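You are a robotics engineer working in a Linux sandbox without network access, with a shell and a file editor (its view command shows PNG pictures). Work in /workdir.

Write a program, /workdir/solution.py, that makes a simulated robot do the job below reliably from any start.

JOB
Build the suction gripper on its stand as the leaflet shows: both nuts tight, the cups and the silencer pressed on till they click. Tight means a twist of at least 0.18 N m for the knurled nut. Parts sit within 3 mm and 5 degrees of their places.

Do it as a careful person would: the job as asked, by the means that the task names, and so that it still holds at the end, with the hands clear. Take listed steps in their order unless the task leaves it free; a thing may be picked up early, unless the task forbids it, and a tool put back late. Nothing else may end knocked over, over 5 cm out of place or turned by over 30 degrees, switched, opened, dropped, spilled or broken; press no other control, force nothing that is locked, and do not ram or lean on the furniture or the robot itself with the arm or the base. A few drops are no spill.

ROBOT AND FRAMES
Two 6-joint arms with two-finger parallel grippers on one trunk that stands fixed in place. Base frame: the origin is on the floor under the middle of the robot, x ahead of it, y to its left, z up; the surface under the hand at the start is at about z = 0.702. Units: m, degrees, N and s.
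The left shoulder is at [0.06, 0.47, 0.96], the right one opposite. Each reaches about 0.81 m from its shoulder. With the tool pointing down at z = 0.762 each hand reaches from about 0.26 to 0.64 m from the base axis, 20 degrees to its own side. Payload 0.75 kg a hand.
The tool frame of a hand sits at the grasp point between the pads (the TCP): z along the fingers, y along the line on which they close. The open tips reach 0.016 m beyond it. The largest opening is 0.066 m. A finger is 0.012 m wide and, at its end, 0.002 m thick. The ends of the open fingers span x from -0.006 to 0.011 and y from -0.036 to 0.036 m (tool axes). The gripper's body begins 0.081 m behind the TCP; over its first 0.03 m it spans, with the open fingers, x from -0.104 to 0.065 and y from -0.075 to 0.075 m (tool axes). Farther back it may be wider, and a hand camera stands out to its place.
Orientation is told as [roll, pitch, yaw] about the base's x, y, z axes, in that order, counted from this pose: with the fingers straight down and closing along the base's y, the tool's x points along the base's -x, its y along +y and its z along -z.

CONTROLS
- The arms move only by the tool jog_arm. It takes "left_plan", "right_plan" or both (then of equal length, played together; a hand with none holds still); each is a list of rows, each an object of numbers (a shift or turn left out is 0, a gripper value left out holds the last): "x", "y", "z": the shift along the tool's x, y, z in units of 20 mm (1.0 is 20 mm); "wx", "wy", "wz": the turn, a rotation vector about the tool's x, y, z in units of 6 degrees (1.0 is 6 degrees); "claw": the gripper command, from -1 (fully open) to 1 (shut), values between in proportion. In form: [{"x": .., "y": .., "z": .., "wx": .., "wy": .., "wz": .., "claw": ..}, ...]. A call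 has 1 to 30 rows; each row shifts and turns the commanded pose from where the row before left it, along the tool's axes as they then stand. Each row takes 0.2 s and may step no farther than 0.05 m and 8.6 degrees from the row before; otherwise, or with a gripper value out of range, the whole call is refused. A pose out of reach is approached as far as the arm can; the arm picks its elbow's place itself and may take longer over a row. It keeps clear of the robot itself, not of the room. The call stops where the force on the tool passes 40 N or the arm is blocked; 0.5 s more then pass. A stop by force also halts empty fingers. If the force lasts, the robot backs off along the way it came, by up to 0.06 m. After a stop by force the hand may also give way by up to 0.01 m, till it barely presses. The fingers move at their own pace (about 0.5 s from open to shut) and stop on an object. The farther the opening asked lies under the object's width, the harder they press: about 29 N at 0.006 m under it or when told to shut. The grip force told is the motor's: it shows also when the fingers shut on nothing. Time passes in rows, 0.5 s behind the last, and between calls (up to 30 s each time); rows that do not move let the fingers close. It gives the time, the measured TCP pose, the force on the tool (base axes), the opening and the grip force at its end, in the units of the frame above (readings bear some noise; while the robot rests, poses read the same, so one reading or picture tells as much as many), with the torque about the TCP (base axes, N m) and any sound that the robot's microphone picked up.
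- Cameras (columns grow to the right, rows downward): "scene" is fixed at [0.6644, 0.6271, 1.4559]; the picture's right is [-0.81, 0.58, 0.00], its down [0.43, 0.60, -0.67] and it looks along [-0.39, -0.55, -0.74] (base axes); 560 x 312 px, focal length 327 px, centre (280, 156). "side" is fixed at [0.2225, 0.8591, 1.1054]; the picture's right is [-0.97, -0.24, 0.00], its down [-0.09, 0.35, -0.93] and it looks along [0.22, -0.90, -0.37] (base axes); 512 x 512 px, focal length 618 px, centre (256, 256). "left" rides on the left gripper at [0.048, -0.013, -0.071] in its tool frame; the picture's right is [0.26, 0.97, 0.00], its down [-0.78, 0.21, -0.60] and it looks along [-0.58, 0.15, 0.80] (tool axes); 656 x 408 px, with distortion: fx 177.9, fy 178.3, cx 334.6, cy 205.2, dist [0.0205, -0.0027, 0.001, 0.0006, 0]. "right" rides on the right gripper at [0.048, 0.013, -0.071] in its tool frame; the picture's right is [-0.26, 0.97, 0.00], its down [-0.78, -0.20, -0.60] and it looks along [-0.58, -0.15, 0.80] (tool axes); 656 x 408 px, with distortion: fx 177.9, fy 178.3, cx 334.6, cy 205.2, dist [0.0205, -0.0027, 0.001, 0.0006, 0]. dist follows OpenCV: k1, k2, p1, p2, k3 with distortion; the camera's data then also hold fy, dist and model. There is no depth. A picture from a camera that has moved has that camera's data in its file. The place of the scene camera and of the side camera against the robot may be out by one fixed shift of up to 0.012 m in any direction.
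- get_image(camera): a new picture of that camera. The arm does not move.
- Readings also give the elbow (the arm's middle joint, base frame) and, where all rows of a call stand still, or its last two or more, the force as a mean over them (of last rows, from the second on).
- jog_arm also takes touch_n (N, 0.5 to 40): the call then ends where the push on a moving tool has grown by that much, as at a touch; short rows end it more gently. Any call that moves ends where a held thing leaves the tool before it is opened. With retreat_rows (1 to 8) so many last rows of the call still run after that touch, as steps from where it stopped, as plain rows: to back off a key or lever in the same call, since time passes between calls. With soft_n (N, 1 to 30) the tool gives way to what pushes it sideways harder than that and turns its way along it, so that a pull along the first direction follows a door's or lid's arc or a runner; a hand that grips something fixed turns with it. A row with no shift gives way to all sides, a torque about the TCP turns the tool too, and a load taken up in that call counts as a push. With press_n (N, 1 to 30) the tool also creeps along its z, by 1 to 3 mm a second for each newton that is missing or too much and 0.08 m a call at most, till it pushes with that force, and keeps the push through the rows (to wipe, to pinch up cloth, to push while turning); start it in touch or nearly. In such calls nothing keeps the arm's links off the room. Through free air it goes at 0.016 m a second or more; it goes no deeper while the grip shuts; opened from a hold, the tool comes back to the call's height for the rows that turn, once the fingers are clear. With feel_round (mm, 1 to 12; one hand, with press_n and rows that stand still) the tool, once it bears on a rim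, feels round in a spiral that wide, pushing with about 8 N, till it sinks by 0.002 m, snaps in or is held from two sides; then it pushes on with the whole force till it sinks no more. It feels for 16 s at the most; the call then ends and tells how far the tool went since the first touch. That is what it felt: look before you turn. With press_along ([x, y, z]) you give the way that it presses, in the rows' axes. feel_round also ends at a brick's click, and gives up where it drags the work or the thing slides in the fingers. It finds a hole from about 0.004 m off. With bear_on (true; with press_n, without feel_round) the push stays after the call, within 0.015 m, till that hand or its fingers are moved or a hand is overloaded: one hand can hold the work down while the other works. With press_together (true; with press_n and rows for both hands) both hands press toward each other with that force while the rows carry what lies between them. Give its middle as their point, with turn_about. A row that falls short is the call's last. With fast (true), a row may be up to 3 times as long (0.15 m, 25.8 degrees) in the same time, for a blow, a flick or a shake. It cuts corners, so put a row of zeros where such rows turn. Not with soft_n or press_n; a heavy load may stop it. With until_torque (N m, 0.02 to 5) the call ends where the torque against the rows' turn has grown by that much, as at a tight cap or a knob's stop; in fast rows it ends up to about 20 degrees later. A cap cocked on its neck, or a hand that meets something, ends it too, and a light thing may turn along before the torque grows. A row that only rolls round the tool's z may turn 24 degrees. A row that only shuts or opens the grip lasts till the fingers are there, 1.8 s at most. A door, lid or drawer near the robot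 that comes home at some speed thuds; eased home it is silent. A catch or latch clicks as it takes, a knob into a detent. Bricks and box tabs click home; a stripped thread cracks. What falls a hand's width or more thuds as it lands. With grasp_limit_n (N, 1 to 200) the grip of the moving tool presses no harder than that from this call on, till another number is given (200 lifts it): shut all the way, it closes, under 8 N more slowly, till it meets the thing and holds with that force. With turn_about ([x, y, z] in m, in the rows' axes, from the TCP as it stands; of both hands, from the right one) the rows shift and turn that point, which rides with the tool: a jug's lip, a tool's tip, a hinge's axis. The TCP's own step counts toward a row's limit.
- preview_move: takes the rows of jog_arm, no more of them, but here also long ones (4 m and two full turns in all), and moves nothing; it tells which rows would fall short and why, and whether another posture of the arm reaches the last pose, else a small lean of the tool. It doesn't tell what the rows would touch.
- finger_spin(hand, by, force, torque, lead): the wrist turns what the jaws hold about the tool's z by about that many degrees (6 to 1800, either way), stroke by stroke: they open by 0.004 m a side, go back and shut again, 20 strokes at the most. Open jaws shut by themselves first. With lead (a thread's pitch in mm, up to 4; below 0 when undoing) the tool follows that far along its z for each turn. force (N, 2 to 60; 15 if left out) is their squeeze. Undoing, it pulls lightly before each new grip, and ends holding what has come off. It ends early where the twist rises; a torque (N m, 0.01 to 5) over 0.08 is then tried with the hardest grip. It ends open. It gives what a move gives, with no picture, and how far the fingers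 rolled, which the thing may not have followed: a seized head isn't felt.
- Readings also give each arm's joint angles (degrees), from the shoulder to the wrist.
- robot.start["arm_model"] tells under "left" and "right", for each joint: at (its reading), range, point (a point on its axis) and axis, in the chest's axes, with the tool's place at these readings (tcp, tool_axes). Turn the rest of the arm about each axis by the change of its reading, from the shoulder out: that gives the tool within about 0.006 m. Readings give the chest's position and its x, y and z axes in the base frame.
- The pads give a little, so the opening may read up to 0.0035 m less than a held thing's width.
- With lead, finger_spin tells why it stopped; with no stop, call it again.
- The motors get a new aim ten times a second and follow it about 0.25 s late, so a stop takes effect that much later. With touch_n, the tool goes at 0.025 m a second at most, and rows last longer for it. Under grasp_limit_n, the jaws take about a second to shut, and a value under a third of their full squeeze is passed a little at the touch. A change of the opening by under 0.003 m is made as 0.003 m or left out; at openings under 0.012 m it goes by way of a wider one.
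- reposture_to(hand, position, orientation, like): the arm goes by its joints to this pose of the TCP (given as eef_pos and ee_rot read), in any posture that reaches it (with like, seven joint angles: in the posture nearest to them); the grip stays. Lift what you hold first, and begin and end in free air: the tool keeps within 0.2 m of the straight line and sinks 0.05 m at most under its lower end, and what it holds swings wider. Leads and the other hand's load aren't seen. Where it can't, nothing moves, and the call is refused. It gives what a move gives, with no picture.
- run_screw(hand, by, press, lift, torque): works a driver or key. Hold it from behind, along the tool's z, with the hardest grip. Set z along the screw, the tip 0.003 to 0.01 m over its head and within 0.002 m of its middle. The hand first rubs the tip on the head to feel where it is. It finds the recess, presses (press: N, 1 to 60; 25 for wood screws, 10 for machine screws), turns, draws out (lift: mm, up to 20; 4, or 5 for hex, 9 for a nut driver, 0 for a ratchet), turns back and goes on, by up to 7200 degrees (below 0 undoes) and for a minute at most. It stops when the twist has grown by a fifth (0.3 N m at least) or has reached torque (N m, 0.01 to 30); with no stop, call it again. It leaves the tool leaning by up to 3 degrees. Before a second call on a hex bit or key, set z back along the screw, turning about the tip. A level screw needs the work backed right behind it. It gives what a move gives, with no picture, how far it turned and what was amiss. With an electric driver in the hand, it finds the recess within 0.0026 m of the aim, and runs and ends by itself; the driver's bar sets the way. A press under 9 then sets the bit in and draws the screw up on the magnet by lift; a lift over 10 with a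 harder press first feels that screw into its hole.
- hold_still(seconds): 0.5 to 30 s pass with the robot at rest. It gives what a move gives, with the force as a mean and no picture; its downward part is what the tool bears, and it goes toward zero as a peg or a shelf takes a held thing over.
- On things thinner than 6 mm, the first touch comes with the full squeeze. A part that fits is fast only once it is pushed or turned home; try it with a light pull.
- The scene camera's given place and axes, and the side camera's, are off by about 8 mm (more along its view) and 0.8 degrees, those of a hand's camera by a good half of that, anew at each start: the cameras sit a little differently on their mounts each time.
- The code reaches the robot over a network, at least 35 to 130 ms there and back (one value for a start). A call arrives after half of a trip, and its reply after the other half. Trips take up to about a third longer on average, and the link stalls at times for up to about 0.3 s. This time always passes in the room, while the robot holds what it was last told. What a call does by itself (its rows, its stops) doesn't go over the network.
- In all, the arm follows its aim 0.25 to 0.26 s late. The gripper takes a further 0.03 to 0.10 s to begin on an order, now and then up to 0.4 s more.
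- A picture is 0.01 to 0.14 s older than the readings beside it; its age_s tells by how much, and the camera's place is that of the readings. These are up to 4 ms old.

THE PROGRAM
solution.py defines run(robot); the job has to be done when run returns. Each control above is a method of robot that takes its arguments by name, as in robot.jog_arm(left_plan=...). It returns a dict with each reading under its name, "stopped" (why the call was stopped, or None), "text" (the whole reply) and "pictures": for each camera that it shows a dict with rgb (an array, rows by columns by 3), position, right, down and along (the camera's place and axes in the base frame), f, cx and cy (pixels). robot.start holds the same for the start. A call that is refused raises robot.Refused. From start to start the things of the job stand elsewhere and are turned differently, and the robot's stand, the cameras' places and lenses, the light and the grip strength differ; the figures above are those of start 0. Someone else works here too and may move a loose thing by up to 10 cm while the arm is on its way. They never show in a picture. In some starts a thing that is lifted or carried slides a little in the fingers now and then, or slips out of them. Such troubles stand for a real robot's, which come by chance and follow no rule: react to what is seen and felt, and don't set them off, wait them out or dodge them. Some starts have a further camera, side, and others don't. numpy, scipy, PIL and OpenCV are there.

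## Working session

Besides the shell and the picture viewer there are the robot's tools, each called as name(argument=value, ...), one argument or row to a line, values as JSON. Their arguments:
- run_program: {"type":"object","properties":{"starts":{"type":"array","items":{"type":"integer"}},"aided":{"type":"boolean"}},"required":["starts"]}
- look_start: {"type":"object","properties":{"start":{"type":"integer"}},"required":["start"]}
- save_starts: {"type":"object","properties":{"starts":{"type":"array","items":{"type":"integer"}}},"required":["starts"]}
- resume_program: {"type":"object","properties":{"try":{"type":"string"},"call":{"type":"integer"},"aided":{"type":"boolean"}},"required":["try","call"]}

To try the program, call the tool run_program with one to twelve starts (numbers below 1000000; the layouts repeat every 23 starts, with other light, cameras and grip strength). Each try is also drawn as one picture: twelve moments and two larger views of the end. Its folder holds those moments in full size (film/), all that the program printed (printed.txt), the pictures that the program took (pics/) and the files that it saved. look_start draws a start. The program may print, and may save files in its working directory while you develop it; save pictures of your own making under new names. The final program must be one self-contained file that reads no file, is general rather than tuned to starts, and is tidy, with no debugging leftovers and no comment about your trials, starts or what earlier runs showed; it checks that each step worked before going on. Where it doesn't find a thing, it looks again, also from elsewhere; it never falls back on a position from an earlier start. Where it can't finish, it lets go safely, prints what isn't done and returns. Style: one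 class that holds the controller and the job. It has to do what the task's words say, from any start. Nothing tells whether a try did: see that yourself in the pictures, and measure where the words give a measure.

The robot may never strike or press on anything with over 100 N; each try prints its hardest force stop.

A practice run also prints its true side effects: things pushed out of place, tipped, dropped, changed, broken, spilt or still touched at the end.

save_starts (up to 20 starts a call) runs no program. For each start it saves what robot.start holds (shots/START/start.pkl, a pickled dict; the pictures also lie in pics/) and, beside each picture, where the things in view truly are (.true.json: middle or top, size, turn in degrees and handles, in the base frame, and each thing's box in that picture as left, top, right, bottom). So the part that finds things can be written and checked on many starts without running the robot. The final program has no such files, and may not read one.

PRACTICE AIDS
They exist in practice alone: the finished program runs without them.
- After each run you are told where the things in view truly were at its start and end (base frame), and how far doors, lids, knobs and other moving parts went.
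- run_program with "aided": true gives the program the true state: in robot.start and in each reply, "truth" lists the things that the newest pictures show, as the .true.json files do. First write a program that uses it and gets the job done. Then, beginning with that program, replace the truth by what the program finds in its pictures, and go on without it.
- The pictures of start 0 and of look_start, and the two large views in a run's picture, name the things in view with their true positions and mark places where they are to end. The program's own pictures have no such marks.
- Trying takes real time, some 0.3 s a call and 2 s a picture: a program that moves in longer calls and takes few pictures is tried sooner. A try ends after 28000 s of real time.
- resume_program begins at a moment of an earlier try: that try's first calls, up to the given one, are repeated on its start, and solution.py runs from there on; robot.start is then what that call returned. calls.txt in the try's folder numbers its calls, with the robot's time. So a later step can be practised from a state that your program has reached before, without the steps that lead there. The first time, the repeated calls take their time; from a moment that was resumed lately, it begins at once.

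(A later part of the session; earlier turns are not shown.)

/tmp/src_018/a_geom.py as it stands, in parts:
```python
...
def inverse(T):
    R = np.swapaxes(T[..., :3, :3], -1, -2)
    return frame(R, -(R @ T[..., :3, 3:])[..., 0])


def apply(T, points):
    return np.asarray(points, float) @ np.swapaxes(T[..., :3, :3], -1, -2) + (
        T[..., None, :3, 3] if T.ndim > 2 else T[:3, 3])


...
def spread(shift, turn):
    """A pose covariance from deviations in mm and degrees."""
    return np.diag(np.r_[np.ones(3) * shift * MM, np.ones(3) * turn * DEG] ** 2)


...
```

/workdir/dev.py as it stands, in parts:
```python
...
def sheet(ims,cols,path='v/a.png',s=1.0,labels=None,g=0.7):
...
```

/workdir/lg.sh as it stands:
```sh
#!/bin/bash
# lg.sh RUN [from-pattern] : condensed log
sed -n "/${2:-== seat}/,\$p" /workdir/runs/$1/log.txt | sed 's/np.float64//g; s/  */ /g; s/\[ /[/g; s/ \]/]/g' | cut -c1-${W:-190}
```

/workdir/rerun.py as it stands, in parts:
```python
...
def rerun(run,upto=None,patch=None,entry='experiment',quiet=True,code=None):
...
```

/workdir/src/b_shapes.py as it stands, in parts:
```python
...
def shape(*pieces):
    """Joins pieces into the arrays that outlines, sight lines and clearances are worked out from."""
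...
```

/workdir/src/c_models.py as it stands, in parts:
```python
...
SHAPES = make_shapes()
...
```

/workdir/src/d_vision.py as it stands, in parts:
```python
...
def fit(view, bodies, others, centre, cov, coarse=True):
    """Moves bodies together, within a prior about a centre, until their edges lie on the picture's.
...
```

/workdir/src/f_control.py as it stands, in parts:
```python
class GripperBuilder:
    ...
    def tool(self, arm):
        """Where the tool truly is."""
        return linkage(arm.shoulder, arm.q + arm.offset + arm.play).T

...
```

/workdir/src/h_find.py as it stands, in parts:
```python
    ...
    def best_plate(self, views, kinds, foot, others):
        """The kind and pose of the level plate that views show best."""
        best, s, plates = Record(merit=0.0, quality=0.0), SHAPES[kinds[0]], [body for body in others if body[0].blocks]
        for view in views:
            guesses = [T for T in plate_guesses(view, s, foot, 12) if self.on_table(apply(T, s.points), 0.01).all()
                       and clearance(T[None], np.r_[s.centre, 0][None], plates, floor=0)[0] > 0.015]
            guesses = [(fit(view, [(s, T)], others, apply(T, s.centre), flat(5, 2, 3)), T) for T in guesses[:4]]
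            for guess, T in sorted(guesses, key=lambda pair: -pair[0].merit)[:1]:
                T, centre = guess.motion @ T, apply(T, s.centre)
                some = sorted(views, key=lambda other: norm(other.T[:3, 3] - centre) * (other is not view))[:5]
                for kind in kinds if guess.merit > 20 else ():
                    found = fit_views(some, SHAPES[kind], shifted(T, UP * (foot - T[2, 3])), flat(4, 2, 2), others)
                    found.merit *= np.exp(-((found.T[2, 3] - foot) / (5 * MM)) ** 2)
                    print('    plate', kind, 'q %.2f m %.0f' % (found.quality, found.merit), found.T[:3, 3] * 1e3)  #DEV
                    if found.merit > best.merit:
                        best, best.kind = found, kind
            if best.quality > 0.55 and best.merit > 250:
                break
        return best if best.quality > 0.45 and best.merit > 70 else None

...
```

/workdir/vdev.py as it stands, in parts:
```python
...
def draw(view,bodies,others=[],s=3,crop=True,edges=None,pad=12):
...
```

View /workdir/runs/019_start3/film.png

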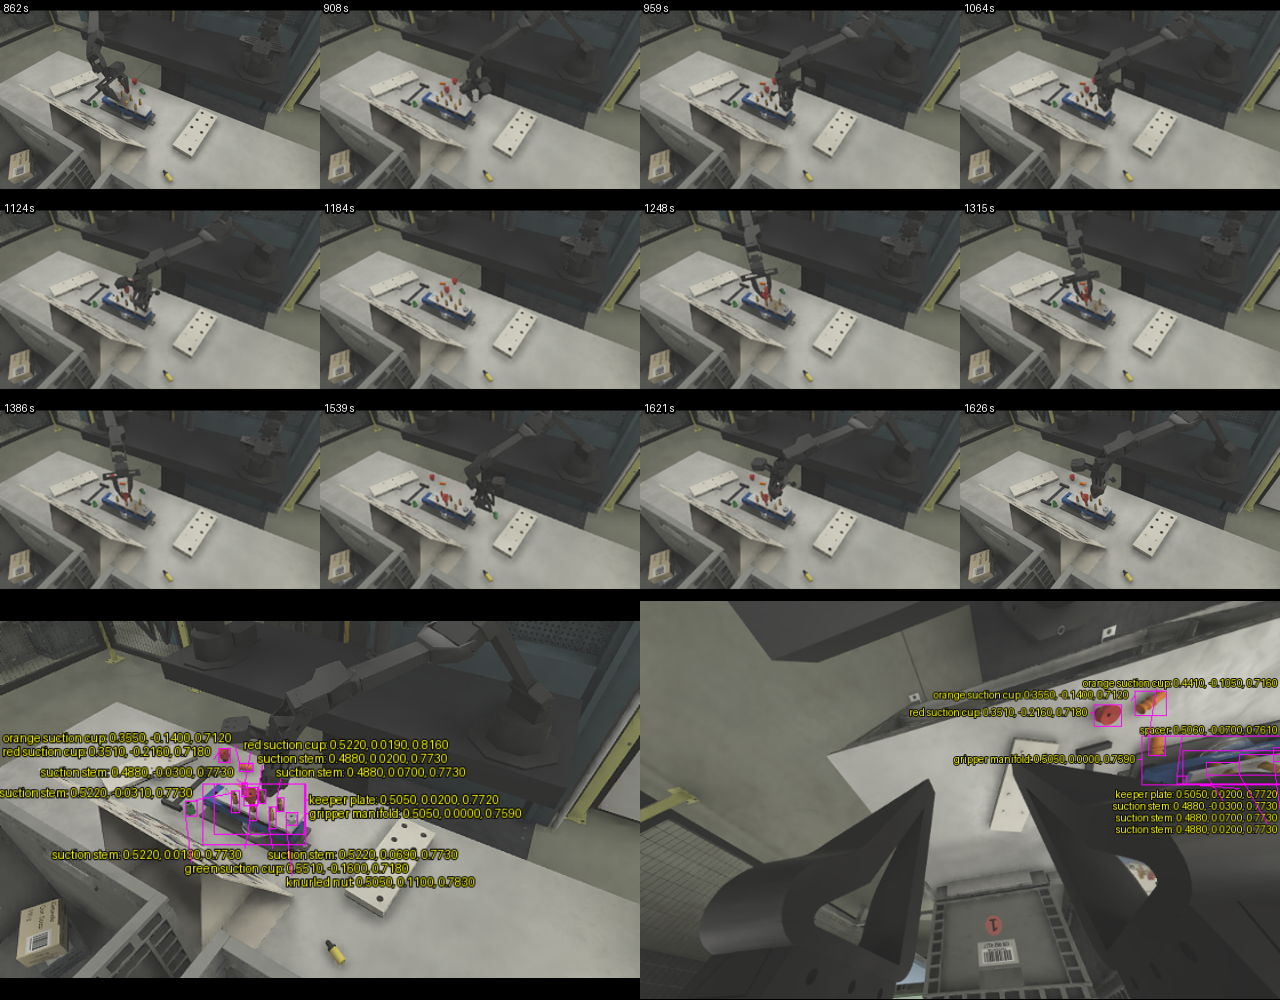

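```bash
cd /workdir; W=230 ./lg.sh 019_start3 'RUB red 5' | grep -v 'hint\|closer\|manifold 0\|^ #\|red 0\.\|green 0\.' | head -120
```

```text
 RUB red 5 [5.19 0.5 4.82 1.64 -1.69 -0.39]
 TRUE red suction cup [2.43 0.72 1.1] tilt 3 est 2
 pushed [6.35 1.65 4.82 1.34 -1.28 -0.21] [-1.0, 0.0, 1.0] []
 red BAD 0.62/66 q0.49 [0.2 0.1 0. -0.5 0.5 0.]
 TRUE red suction cup [1.85 0.52 0.4] tilt 3 est 1
 after [6.73 1.65 15.22 0.65 -0.57 -0.15]
 SETBACK a part did not go in []
 route red held 1.5 right beta 29 h 16 seat
 TRUE red suction cup [1.98 0.8 1.35] tilt 2 est 0
 TRUE red suction cup [1.86 0.32 0.96] tilt 3 est 1
 red BAD 0.62/65 q0.48 [-0.2 -0.2 0.2 -0.1 0.2 -0.3]
 TRUE red suction cup [2.83 0.74 0.55] tilt 2 est 0
 hover [-2.27 -0.86 14.07 -0.35 -0.47 -0.43] w 26.7
 RUB red 0 [1.17 1.33 -2.12 0.02 -1.43 -0.41]
 red BAD 0.57/60 q0.41 [0. 0.1 -0.1 -0.6 0.7 -0.6]
 red BAD 0.59/61 q0.43 [0.1 0.2 -0.1 -0.8 0.9 -0.6]
 TRUE red suction cup [2.55 1.2 0.05] tilt 2 est 1
 pushed [1.33 1.82 -2.13 0.17 -1.6 -0.47] [-0.1, -0.4, 4.8] []
 press 6 [-1.84 -1.88 2.52 -0.49 0.17 -0.26] [0.8, 0.1, 3.9] w 26.7 []
 press 12 [-1.37 -1.26 0.26 -0.31 0.22 -0.13] [0.3, -0.3, 12.6] w 26.7 []
 press 18 [-1.43 -0.97 -0.38 -0.36 0.16 -0.28] [2.8, 1.5, 20.0] w 26.7 []
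 press 24 [-1.57 -1.67 -0.77 -0.69 0.15 -0.06] [-1.4, -0.6, 24.5] w 26.7 []
 press 30 [-1.45 -1.61 -1.2 -0.57 0.26 -0.15] [6.2, 6.5, 29.0] w 26.7 []
 TRUE red suction cup [4.26 2.98 0.01] tilt 6 est 5
 after [-1.86 -1.03 1.67 3.54 -3.46 -1.21]
 TRUE red suction cup [3.55 1.76 0.7] tilt 1 est 1
 TRUE red suction cup [3.13 1.26 0.6] tilt 0 est 3
 hover [0.79 0.26 15.04 -1.61 1.8 -0.8] w 26.7
 RUB red 1 [0.11 -1.3 -1.53 0.18 -0.25 0.25]
 TRUE red suction cup [3.06 1.89 0.55] tilt 7 est 5
 pushed [0.43 0.08 -1.56 3.64 -3.79 -0.55] [-0.3, 0.3, 4.6] []
 press 6 [-2.42 -2.46 2.41 -0.58 0.23 0.17] [1.0, 0.8, 3.2] w 26.7 []
 press 12 [-0.99 -1.6 -0.03 -0.45 0.36 0.03] [-0.8, 0.5, 13.7] w 26.7 ['heard: snap']
 press 18 [-0.53 -0.9 -0.1 -0.59 0.36 0.05] [-0.1, -0.2, 18.1] w 26.7 []
 press 24 [-0.33 -0.68 -0.5 -0.31 0.09 0.12] [3.7, 3.2, 23.9] w 26.4 []
 press 30 [-1.34 -1.11 -1.64 -0.46 0.37 0.24] [0.5, 1.1, 27.3] w 26.4 []
 red BAD 0.13/12 q-1.57 [0.1 0.3 -0.1 -0. 0.1 -0.3]
 TRUE red suction cup [4.41 2.2 -0.97] tilt 0 est 1
 after [-2.06 -1.46 1.6 -0.67 0.16 -0.21]
 red BAD 0.54/53 q0.35 [-0.8 -0.8 0.4 1.3 -2.1 -1.7]
 manifold BAD 0.63/253 q0.30 [-1. 0.2 2.4 0.5 -0.9 0.1]
 TRUE red suction cup [5.3 3.16 -0.8] tilt 3 est 2
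 manifold BAD 0.38/182 q-0.48 [2.1 1.6 2.5 0.2 -0.8 -0.1]
 TRUE red suction cup [3.22 1.22 -3.23] tilt 2 est 2
 hover [-0.37 -0.79 21.88 1.81 -1.62 1.11] w 26.4
 RUB red 2 [9.57 6.02 10.53 4.41 -3.37 -0.15]
 manifold BAD 0.14/65 q-1.78 [0.9 -0. 0.4 0.1 0. -0.4]
 TRUE red suction cup [3.17 2.03 3.7] tilt 8 est 7
 pushed [12.54 8.54 19.36 5.9 -4.69 -0.19] [0.3, -0.2, -9.3] []
 manifold BAD 0.15/68 q-1.63 [0.7 -0.2 -0. -0.1 -0.1 -0.1]
 TRUE red suction cup [2.57 0.27 -1.61] tilt 7 est 8
 after [12.21 8.3 28.38 5.91 -4.92 -0.2]
 manifold BAD 0.40/175 q-0.49 [-0.3 0.4 3.3 0.3 -0.3 0.1]
 TRUE red suction cup [2.39 1.13 -5.54] tilt 7 est 5
 SETBACK the arm was stopped on its way ['stopped in row 13 (right hand): the force on the tool passed its limit at 40 N (the readings are from after the stop); the commanded pose is now the measured one']
 route red held 6.1 right beta 13 h 10 (array([351.1, -220. , 702.]), array([0., 0., 1.]))
 TRUE red suction cup [2.93 4.25 -1.58] tilt 3 est 1
 TRUE red suction cup [2.82 3.16 -1.56] tilt 1 est 1
 put red [-2.24 0.06 1.19 -0.06 0.36 -0.08]
 manifold 1.00/36 q0.76 [-0. -0.2 -0.5 0. 0. 0.]
 route red [390.6 -83.68 718.12] 2.0 right beta 30 h 17 seat
 shut red miss [-0.18 -0.13 -0.2 0.06 0.05 0.09] w 23.9 4.8
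 TRUE red suction cup [3.62 1.87 -0.73] tilt 3 est 2
 route red held 1.1 right beta 26 h 18 seat
 TRUE red suction cup [3.27 1.83 0.39] tilt 2 est 1
 TRUE red suction cup [3.17 2.23 0.14] tilt 2 est 2
 TRUE red suction cup [3.43 2.14 0.27] tilt 1 est 1
 hover [-2.29 -1.27 10.38 -0.14 0.82 0.13] w 27.0
 RUB red 0 [2.09 1.62 -0.11 0.47 -0.1 0.16]
 TRUE red suction cup [3.48 1.4 1.11] tilt 0 est 1
 pushed [0.82 0.59 -2.15 0.35 0.24 0.14] [-1.3, -1.9, 1.6] []
 press 6 [-2.58 -3.02 2.18 -0.82 0.74 0.16] [-0.6, -1.3, 2.4] w 27.0 []
 press 12 [-2.51 -2.26 -0.04 -0.72 0.4 0.11] [-0.6, -0.9, 11.2] w 27.0 []
 press 18 [-2.63 -2.18 -0.3 -0.53 0.58 0.07] [-0.8, -1.0, 18.1] w 27.0 []
 press 24 [-2.78 -2.29 -0.46 -0.73 0.54 0.15] [-1.1, -1.5, 23.8] w 27.0 []
 press 30 [-2.41 -2. -1.08 -0.6 0.52 0.12] [7.9, 7.8, 29.0] w 27.0 ['heard: snap']
 TRUE red suction cup [3.04 1.33 -0.16] tilt 5 est 3
 after [-1.97 -0.99 0.83 1.62 -2.48 0.15]
 CHECK red q 0.62 [0.23 0.13 0.54 0.34 -0.7 -0.]
== end call 870 t 1404 cpu 10
== seat 18 silencer call 870 t 1404 cpu 10
 route silencer [684.64 312.97 708.3] inf left beta -180 h 30 seat
 seek green stage 0 [353.12 -9.8 713.68]
 found green [352.9 -10.86 713.65] axis [-0.45 -0.89 0.06] q 0.71
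 route green [352.9 -10.86 713.65] 8.4 left beta -90 h 17 (array([424.93, 227.99, 712.31]), array([-0.86, -0.5 , 0.05]))
 manifold BAD 1.00/18 q0.73 [-0.1 -1. 0.4 0. -0. -0.3]
 manifold BAD 1.00/12 q0.71 [-0.3 0. -0.2 0. 0.1 -0.]
 shut green miss [0.23 -0.44 0.58 -0.09 0.22 -0.3] w 18.3 5.6
 TRUE green suction cup [3.87 1.98 -1.59] tilt 87 est 86
 route green held 7.0 left beta 135 h 17 (array([424.94, 227.99, 712.31]), array([-0.86, -0.5 , 0.05]))
 TRUE green suction cup [2.93 1.77 -0.56] tilt 88 est 87
 manifold BAD 0.82/9 q0.62 [-0.3 0.1 -0.5 0. 0. -0.]
 TRUE green suction cup [2.55 1.77 -0.72] tilt 88 est 87
 put green [2.75 -3.32 0.21 -0.74 -0.47 0.54]
 route silencer [684.64 312.97 708.3] inf left beta -180 h 30 seat
 seek green stage 0 [413.88 216.41 713.63]
 manifold BAD 1.00/11 q0.83 [-0.5 0.4 -1. 0.1 0.1 -0.]
 manifold BAD 1.00/10 q0.82 [0.7 0.6 -0.5 0.1 -0.1 0.]
 found green [413.3 217. 711.68] axis [-0.85 -0.53 0.07] q 0.69
 route green [413.3 217. 711.68] 8.2 left beta 90 h 17 (array([424.93, 227.99, 712.31]), array([-0.86, -0.5 , 0.05]))
 manifold BAD 0.53/44 q0.56 [0.4 -0.4 0.2 -0.2 0.1 -0.1]
 shut green miss [0.08 -0.21 0.77 0.02 0.01 -0.12] w 18.6 5.0
 TRUE green suction cup [2.79 1.58 -0.28] tilt 87 est 88
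 route green held 7.2 left beta 45 h 18 (array([424.93, 227.99, 712.31]), array([-0.86, -0.5 , 0.05]))
 TRUE green suction cup [3.23 1.54 -0.13] tilt 86 est 87
 manifold BAD 0.57/33 q0.58 [0.3 -0.2 0.2 -0.1 -0. -0.1]
 TRUE green suction cup [2.56 1.82 -0.5] tilt 86 est 87
 put green [0.76 0.8 -0.48 0.12 -0.03 0.32]
 route silencer [684.64 312.97 708.3] inf left beta -180 h 30 seat
 seek green stage 0 [410.1 220.1 711.36]
 manifold BAD 0.58/21 q0.58 [-0.4 0.2 -0.3 0.1 0. -0.2]
 found green [410.94 220.79 711.85] axis [-0.86 -0.51 0.07] q 0.65
 route green [410.94 220.79 711.85] 8.7 left beta 90 h 17 (array([424.93, 227.99, 712.31]), array([-0.86, -0.5 , 0.05]))
 manifold BAD 0.51/41 q0.50 [0.1 -0.2 -0.2 -0.1 -0.1 -0.1]
 manifold BAD 0.53/24 q0.60 [0.5 -0.1 -0.3 -0.1 -0.1 0.]
 shut green miss [-0.37 -0.42 1.16 0.01 0.05 0.05] w 18.3 5.7
 manifold BAD 0.61/65 q0.65 [0.4 -0.2 -0.5 -0.1 0. -0.2]
 TRUE green suction cup [2.54 1.53 0.16] tilt 87 est 87
 route green held 7.2 left beta 45 h 19 (array([424.93, 227.99, 712.31]), array([-0.86, -0.5 , 0.05]))
 TRUE green suction cup [3.05 1.41 -0.7] tilt 87 est 88
```

```bash
cd /workdir; cat rerun.py; cat show.py | head -30; ls runs/019_start3
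```

```text
# replays a logged try offline with the code it ran; collects what track() saw
from vdev import *
import io,contextlib
class Done(BaseException): pass
class Replay:
    class Refused(Exception): pass
    def __init__(s,run,upto=None): s.run=run; s.start,s.L=tap(run); s.i=0; s.tag=''; s.upto=upto or len(s.L); s.truth=s.start.get('truth')
    def __getattr__(s,name):
        def call(**kw):
            if s.i>=s.upto: raise Done()
            while s.L[s.i]['name']!=name or name=='get_image' and s.L[s.i]['tag']!=s.tag:
                if name!='get_image': return s.reply
                if s.L[s.i]['name']=='get_image':
                    if s.tag=='': return s.shot
                else: s.reply=s.L[s.i]['r']; s.b.read(s.reply)
                s.i+=1
                if s.i>=s.upto: raise Done()
            l=s.L[s.i]; s.i+=1; r=dict(l['r']); s.last=l
            if name!='get_image': s.reply=r
            if name=='get_image':
                c=kw['camera']; p=dict(r['pictures'][c]); r['pictures']={c:p}
                if 'rgb' not in p: p['rgb']=rgb(s.run,l)
                s.shot=r
            return r
        return call
def rerun(run,upto=None,patch=None,entry='experiment',quiet=True,code=None):
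    g={'__name__':'x'}; exec(open(code or f'/workdir/runs/{run}/solution.py').read(),g); d='/tmp/x_'+run.split('_')[1]; os.makedirs(d,exist_ok=True); os.chdir(d); C=g['GripperBuilder']; rob=Replay(run,upto); seen=[]; box=Record(b=None,g=g,robot=rob)
    track=C.track; init=C.__init__
    def tr(b,view,thing,*a,**k):
        r=track(b,view,thing,*a,**k)
        seen.append(Record(n=rob.i,tag=rob.last['tag'] if rob.i else '',view=Record(**vars(view)),kind=thing.kind,T=b.where(thing),held=thing.holder is not None,res=r,id=[t is thing for t in b.things].index(True),others=[(t.kind,b.where(t)) for t in b.things if t is not thing and not t.lost],tool=b.tool(view.arm),width=view.arm.width)); return r
    def ini(b,*a,**k): box.b=rob.b=b; init(b,*a,**k)
    C.track=tr; C.__init__=ini
    if patch: patch(g)
    with contextlib.redirect_stdout(io.StringIO()) if quiet else contextlib.nullcontext():
        try: g[entry](rob)
        except Done: pass
    os.chdir('/workdir'); box.seen=seen; return box
from vdev import *
def show(run,tags,s=.8,cols=3,sl=slice(None),crop=None):
    L=[l for l in tap(run)[1] if l['name']=='get_image' and (tags is None or l['tag'] in tags)][sl]
    ims=[rgb(run,l) for l in L]
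    if crop: ims=[i[crop[1]:crop[3],crop[0]:crop[2]] for i in ims]
    sheet(ims,cols,s=s,labels=[f"{l.get('n',i)} {l['tag']}" for i,l in enumerate(L)],g=.8)
if __name__=='__main__': eval('show('+sys.argv[1]+')')
calls.txt
ck10_536.pkl
ck12_985.pkl
ck14_709.pkl
ck18_870.pkl
ckend_709.pkl
ckend_870.pkl
film
film.png
log.txt
pics
printed.txt
solution.py
stock_877.pkl
stock_907.pkl
stock_933.pkl
stock_963.pkl
tap.pkl
```

```bash
cd /workdir; cat > /tmp/a.py <<'E'
import sys; sys.path.insert(0,'/workdir')
from rerun import *
nuts=[]
def patch(g):
    fv=g['fit_views']
    def f(views,s,T,cov,others):
        r=fv(views,s,T,cov,others)
        if s is g['SHAPES']['nut']: nuts.append((views[-1],T,r.T,r.finds[-1].edges))
        return r
    g['fit_views']=f
box=rerun('019_start3',upto=335,patch=patch)
S=[s for s in box.seen if s.kind=='red' and s.held]
for s in box.seen: s.view.arm=None
for v,*_ in nuts: v.arm=None
pickle.dump(([vars(s) for s in S],nuts),open('/tmp/s19.pkl','wb'))
ims=[]
for s in S[0:40:6]+S[-2:-1]:
    k=np.clip(s.width/(.028),.5,1); T=s.tool@np.diag([1,k,1,1])@inverse(s.tool)@s.T
    f=fit(s.view,[(SHAPES['red'],T)],[],apply(T,SHAPES['red'].centre),spread(.3,.5))
    ims.append(draw(s.view,None,s=380,edges=f.edges))
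for v,T0,T,e in [nuts[i] for i in (0,1,2,12,-3,-1)]: ims.append(draw(v,None,s=380,edges=e))
sheet([cv2.copyMakeBorder(i,0,400-i.shape[0],0,400-i.shape[1],0) for i in ims],4,s=1)
print(len(S),len(nuts))
E
timeout 500 python3 /tmp/a.py
```

```text
54 17
```

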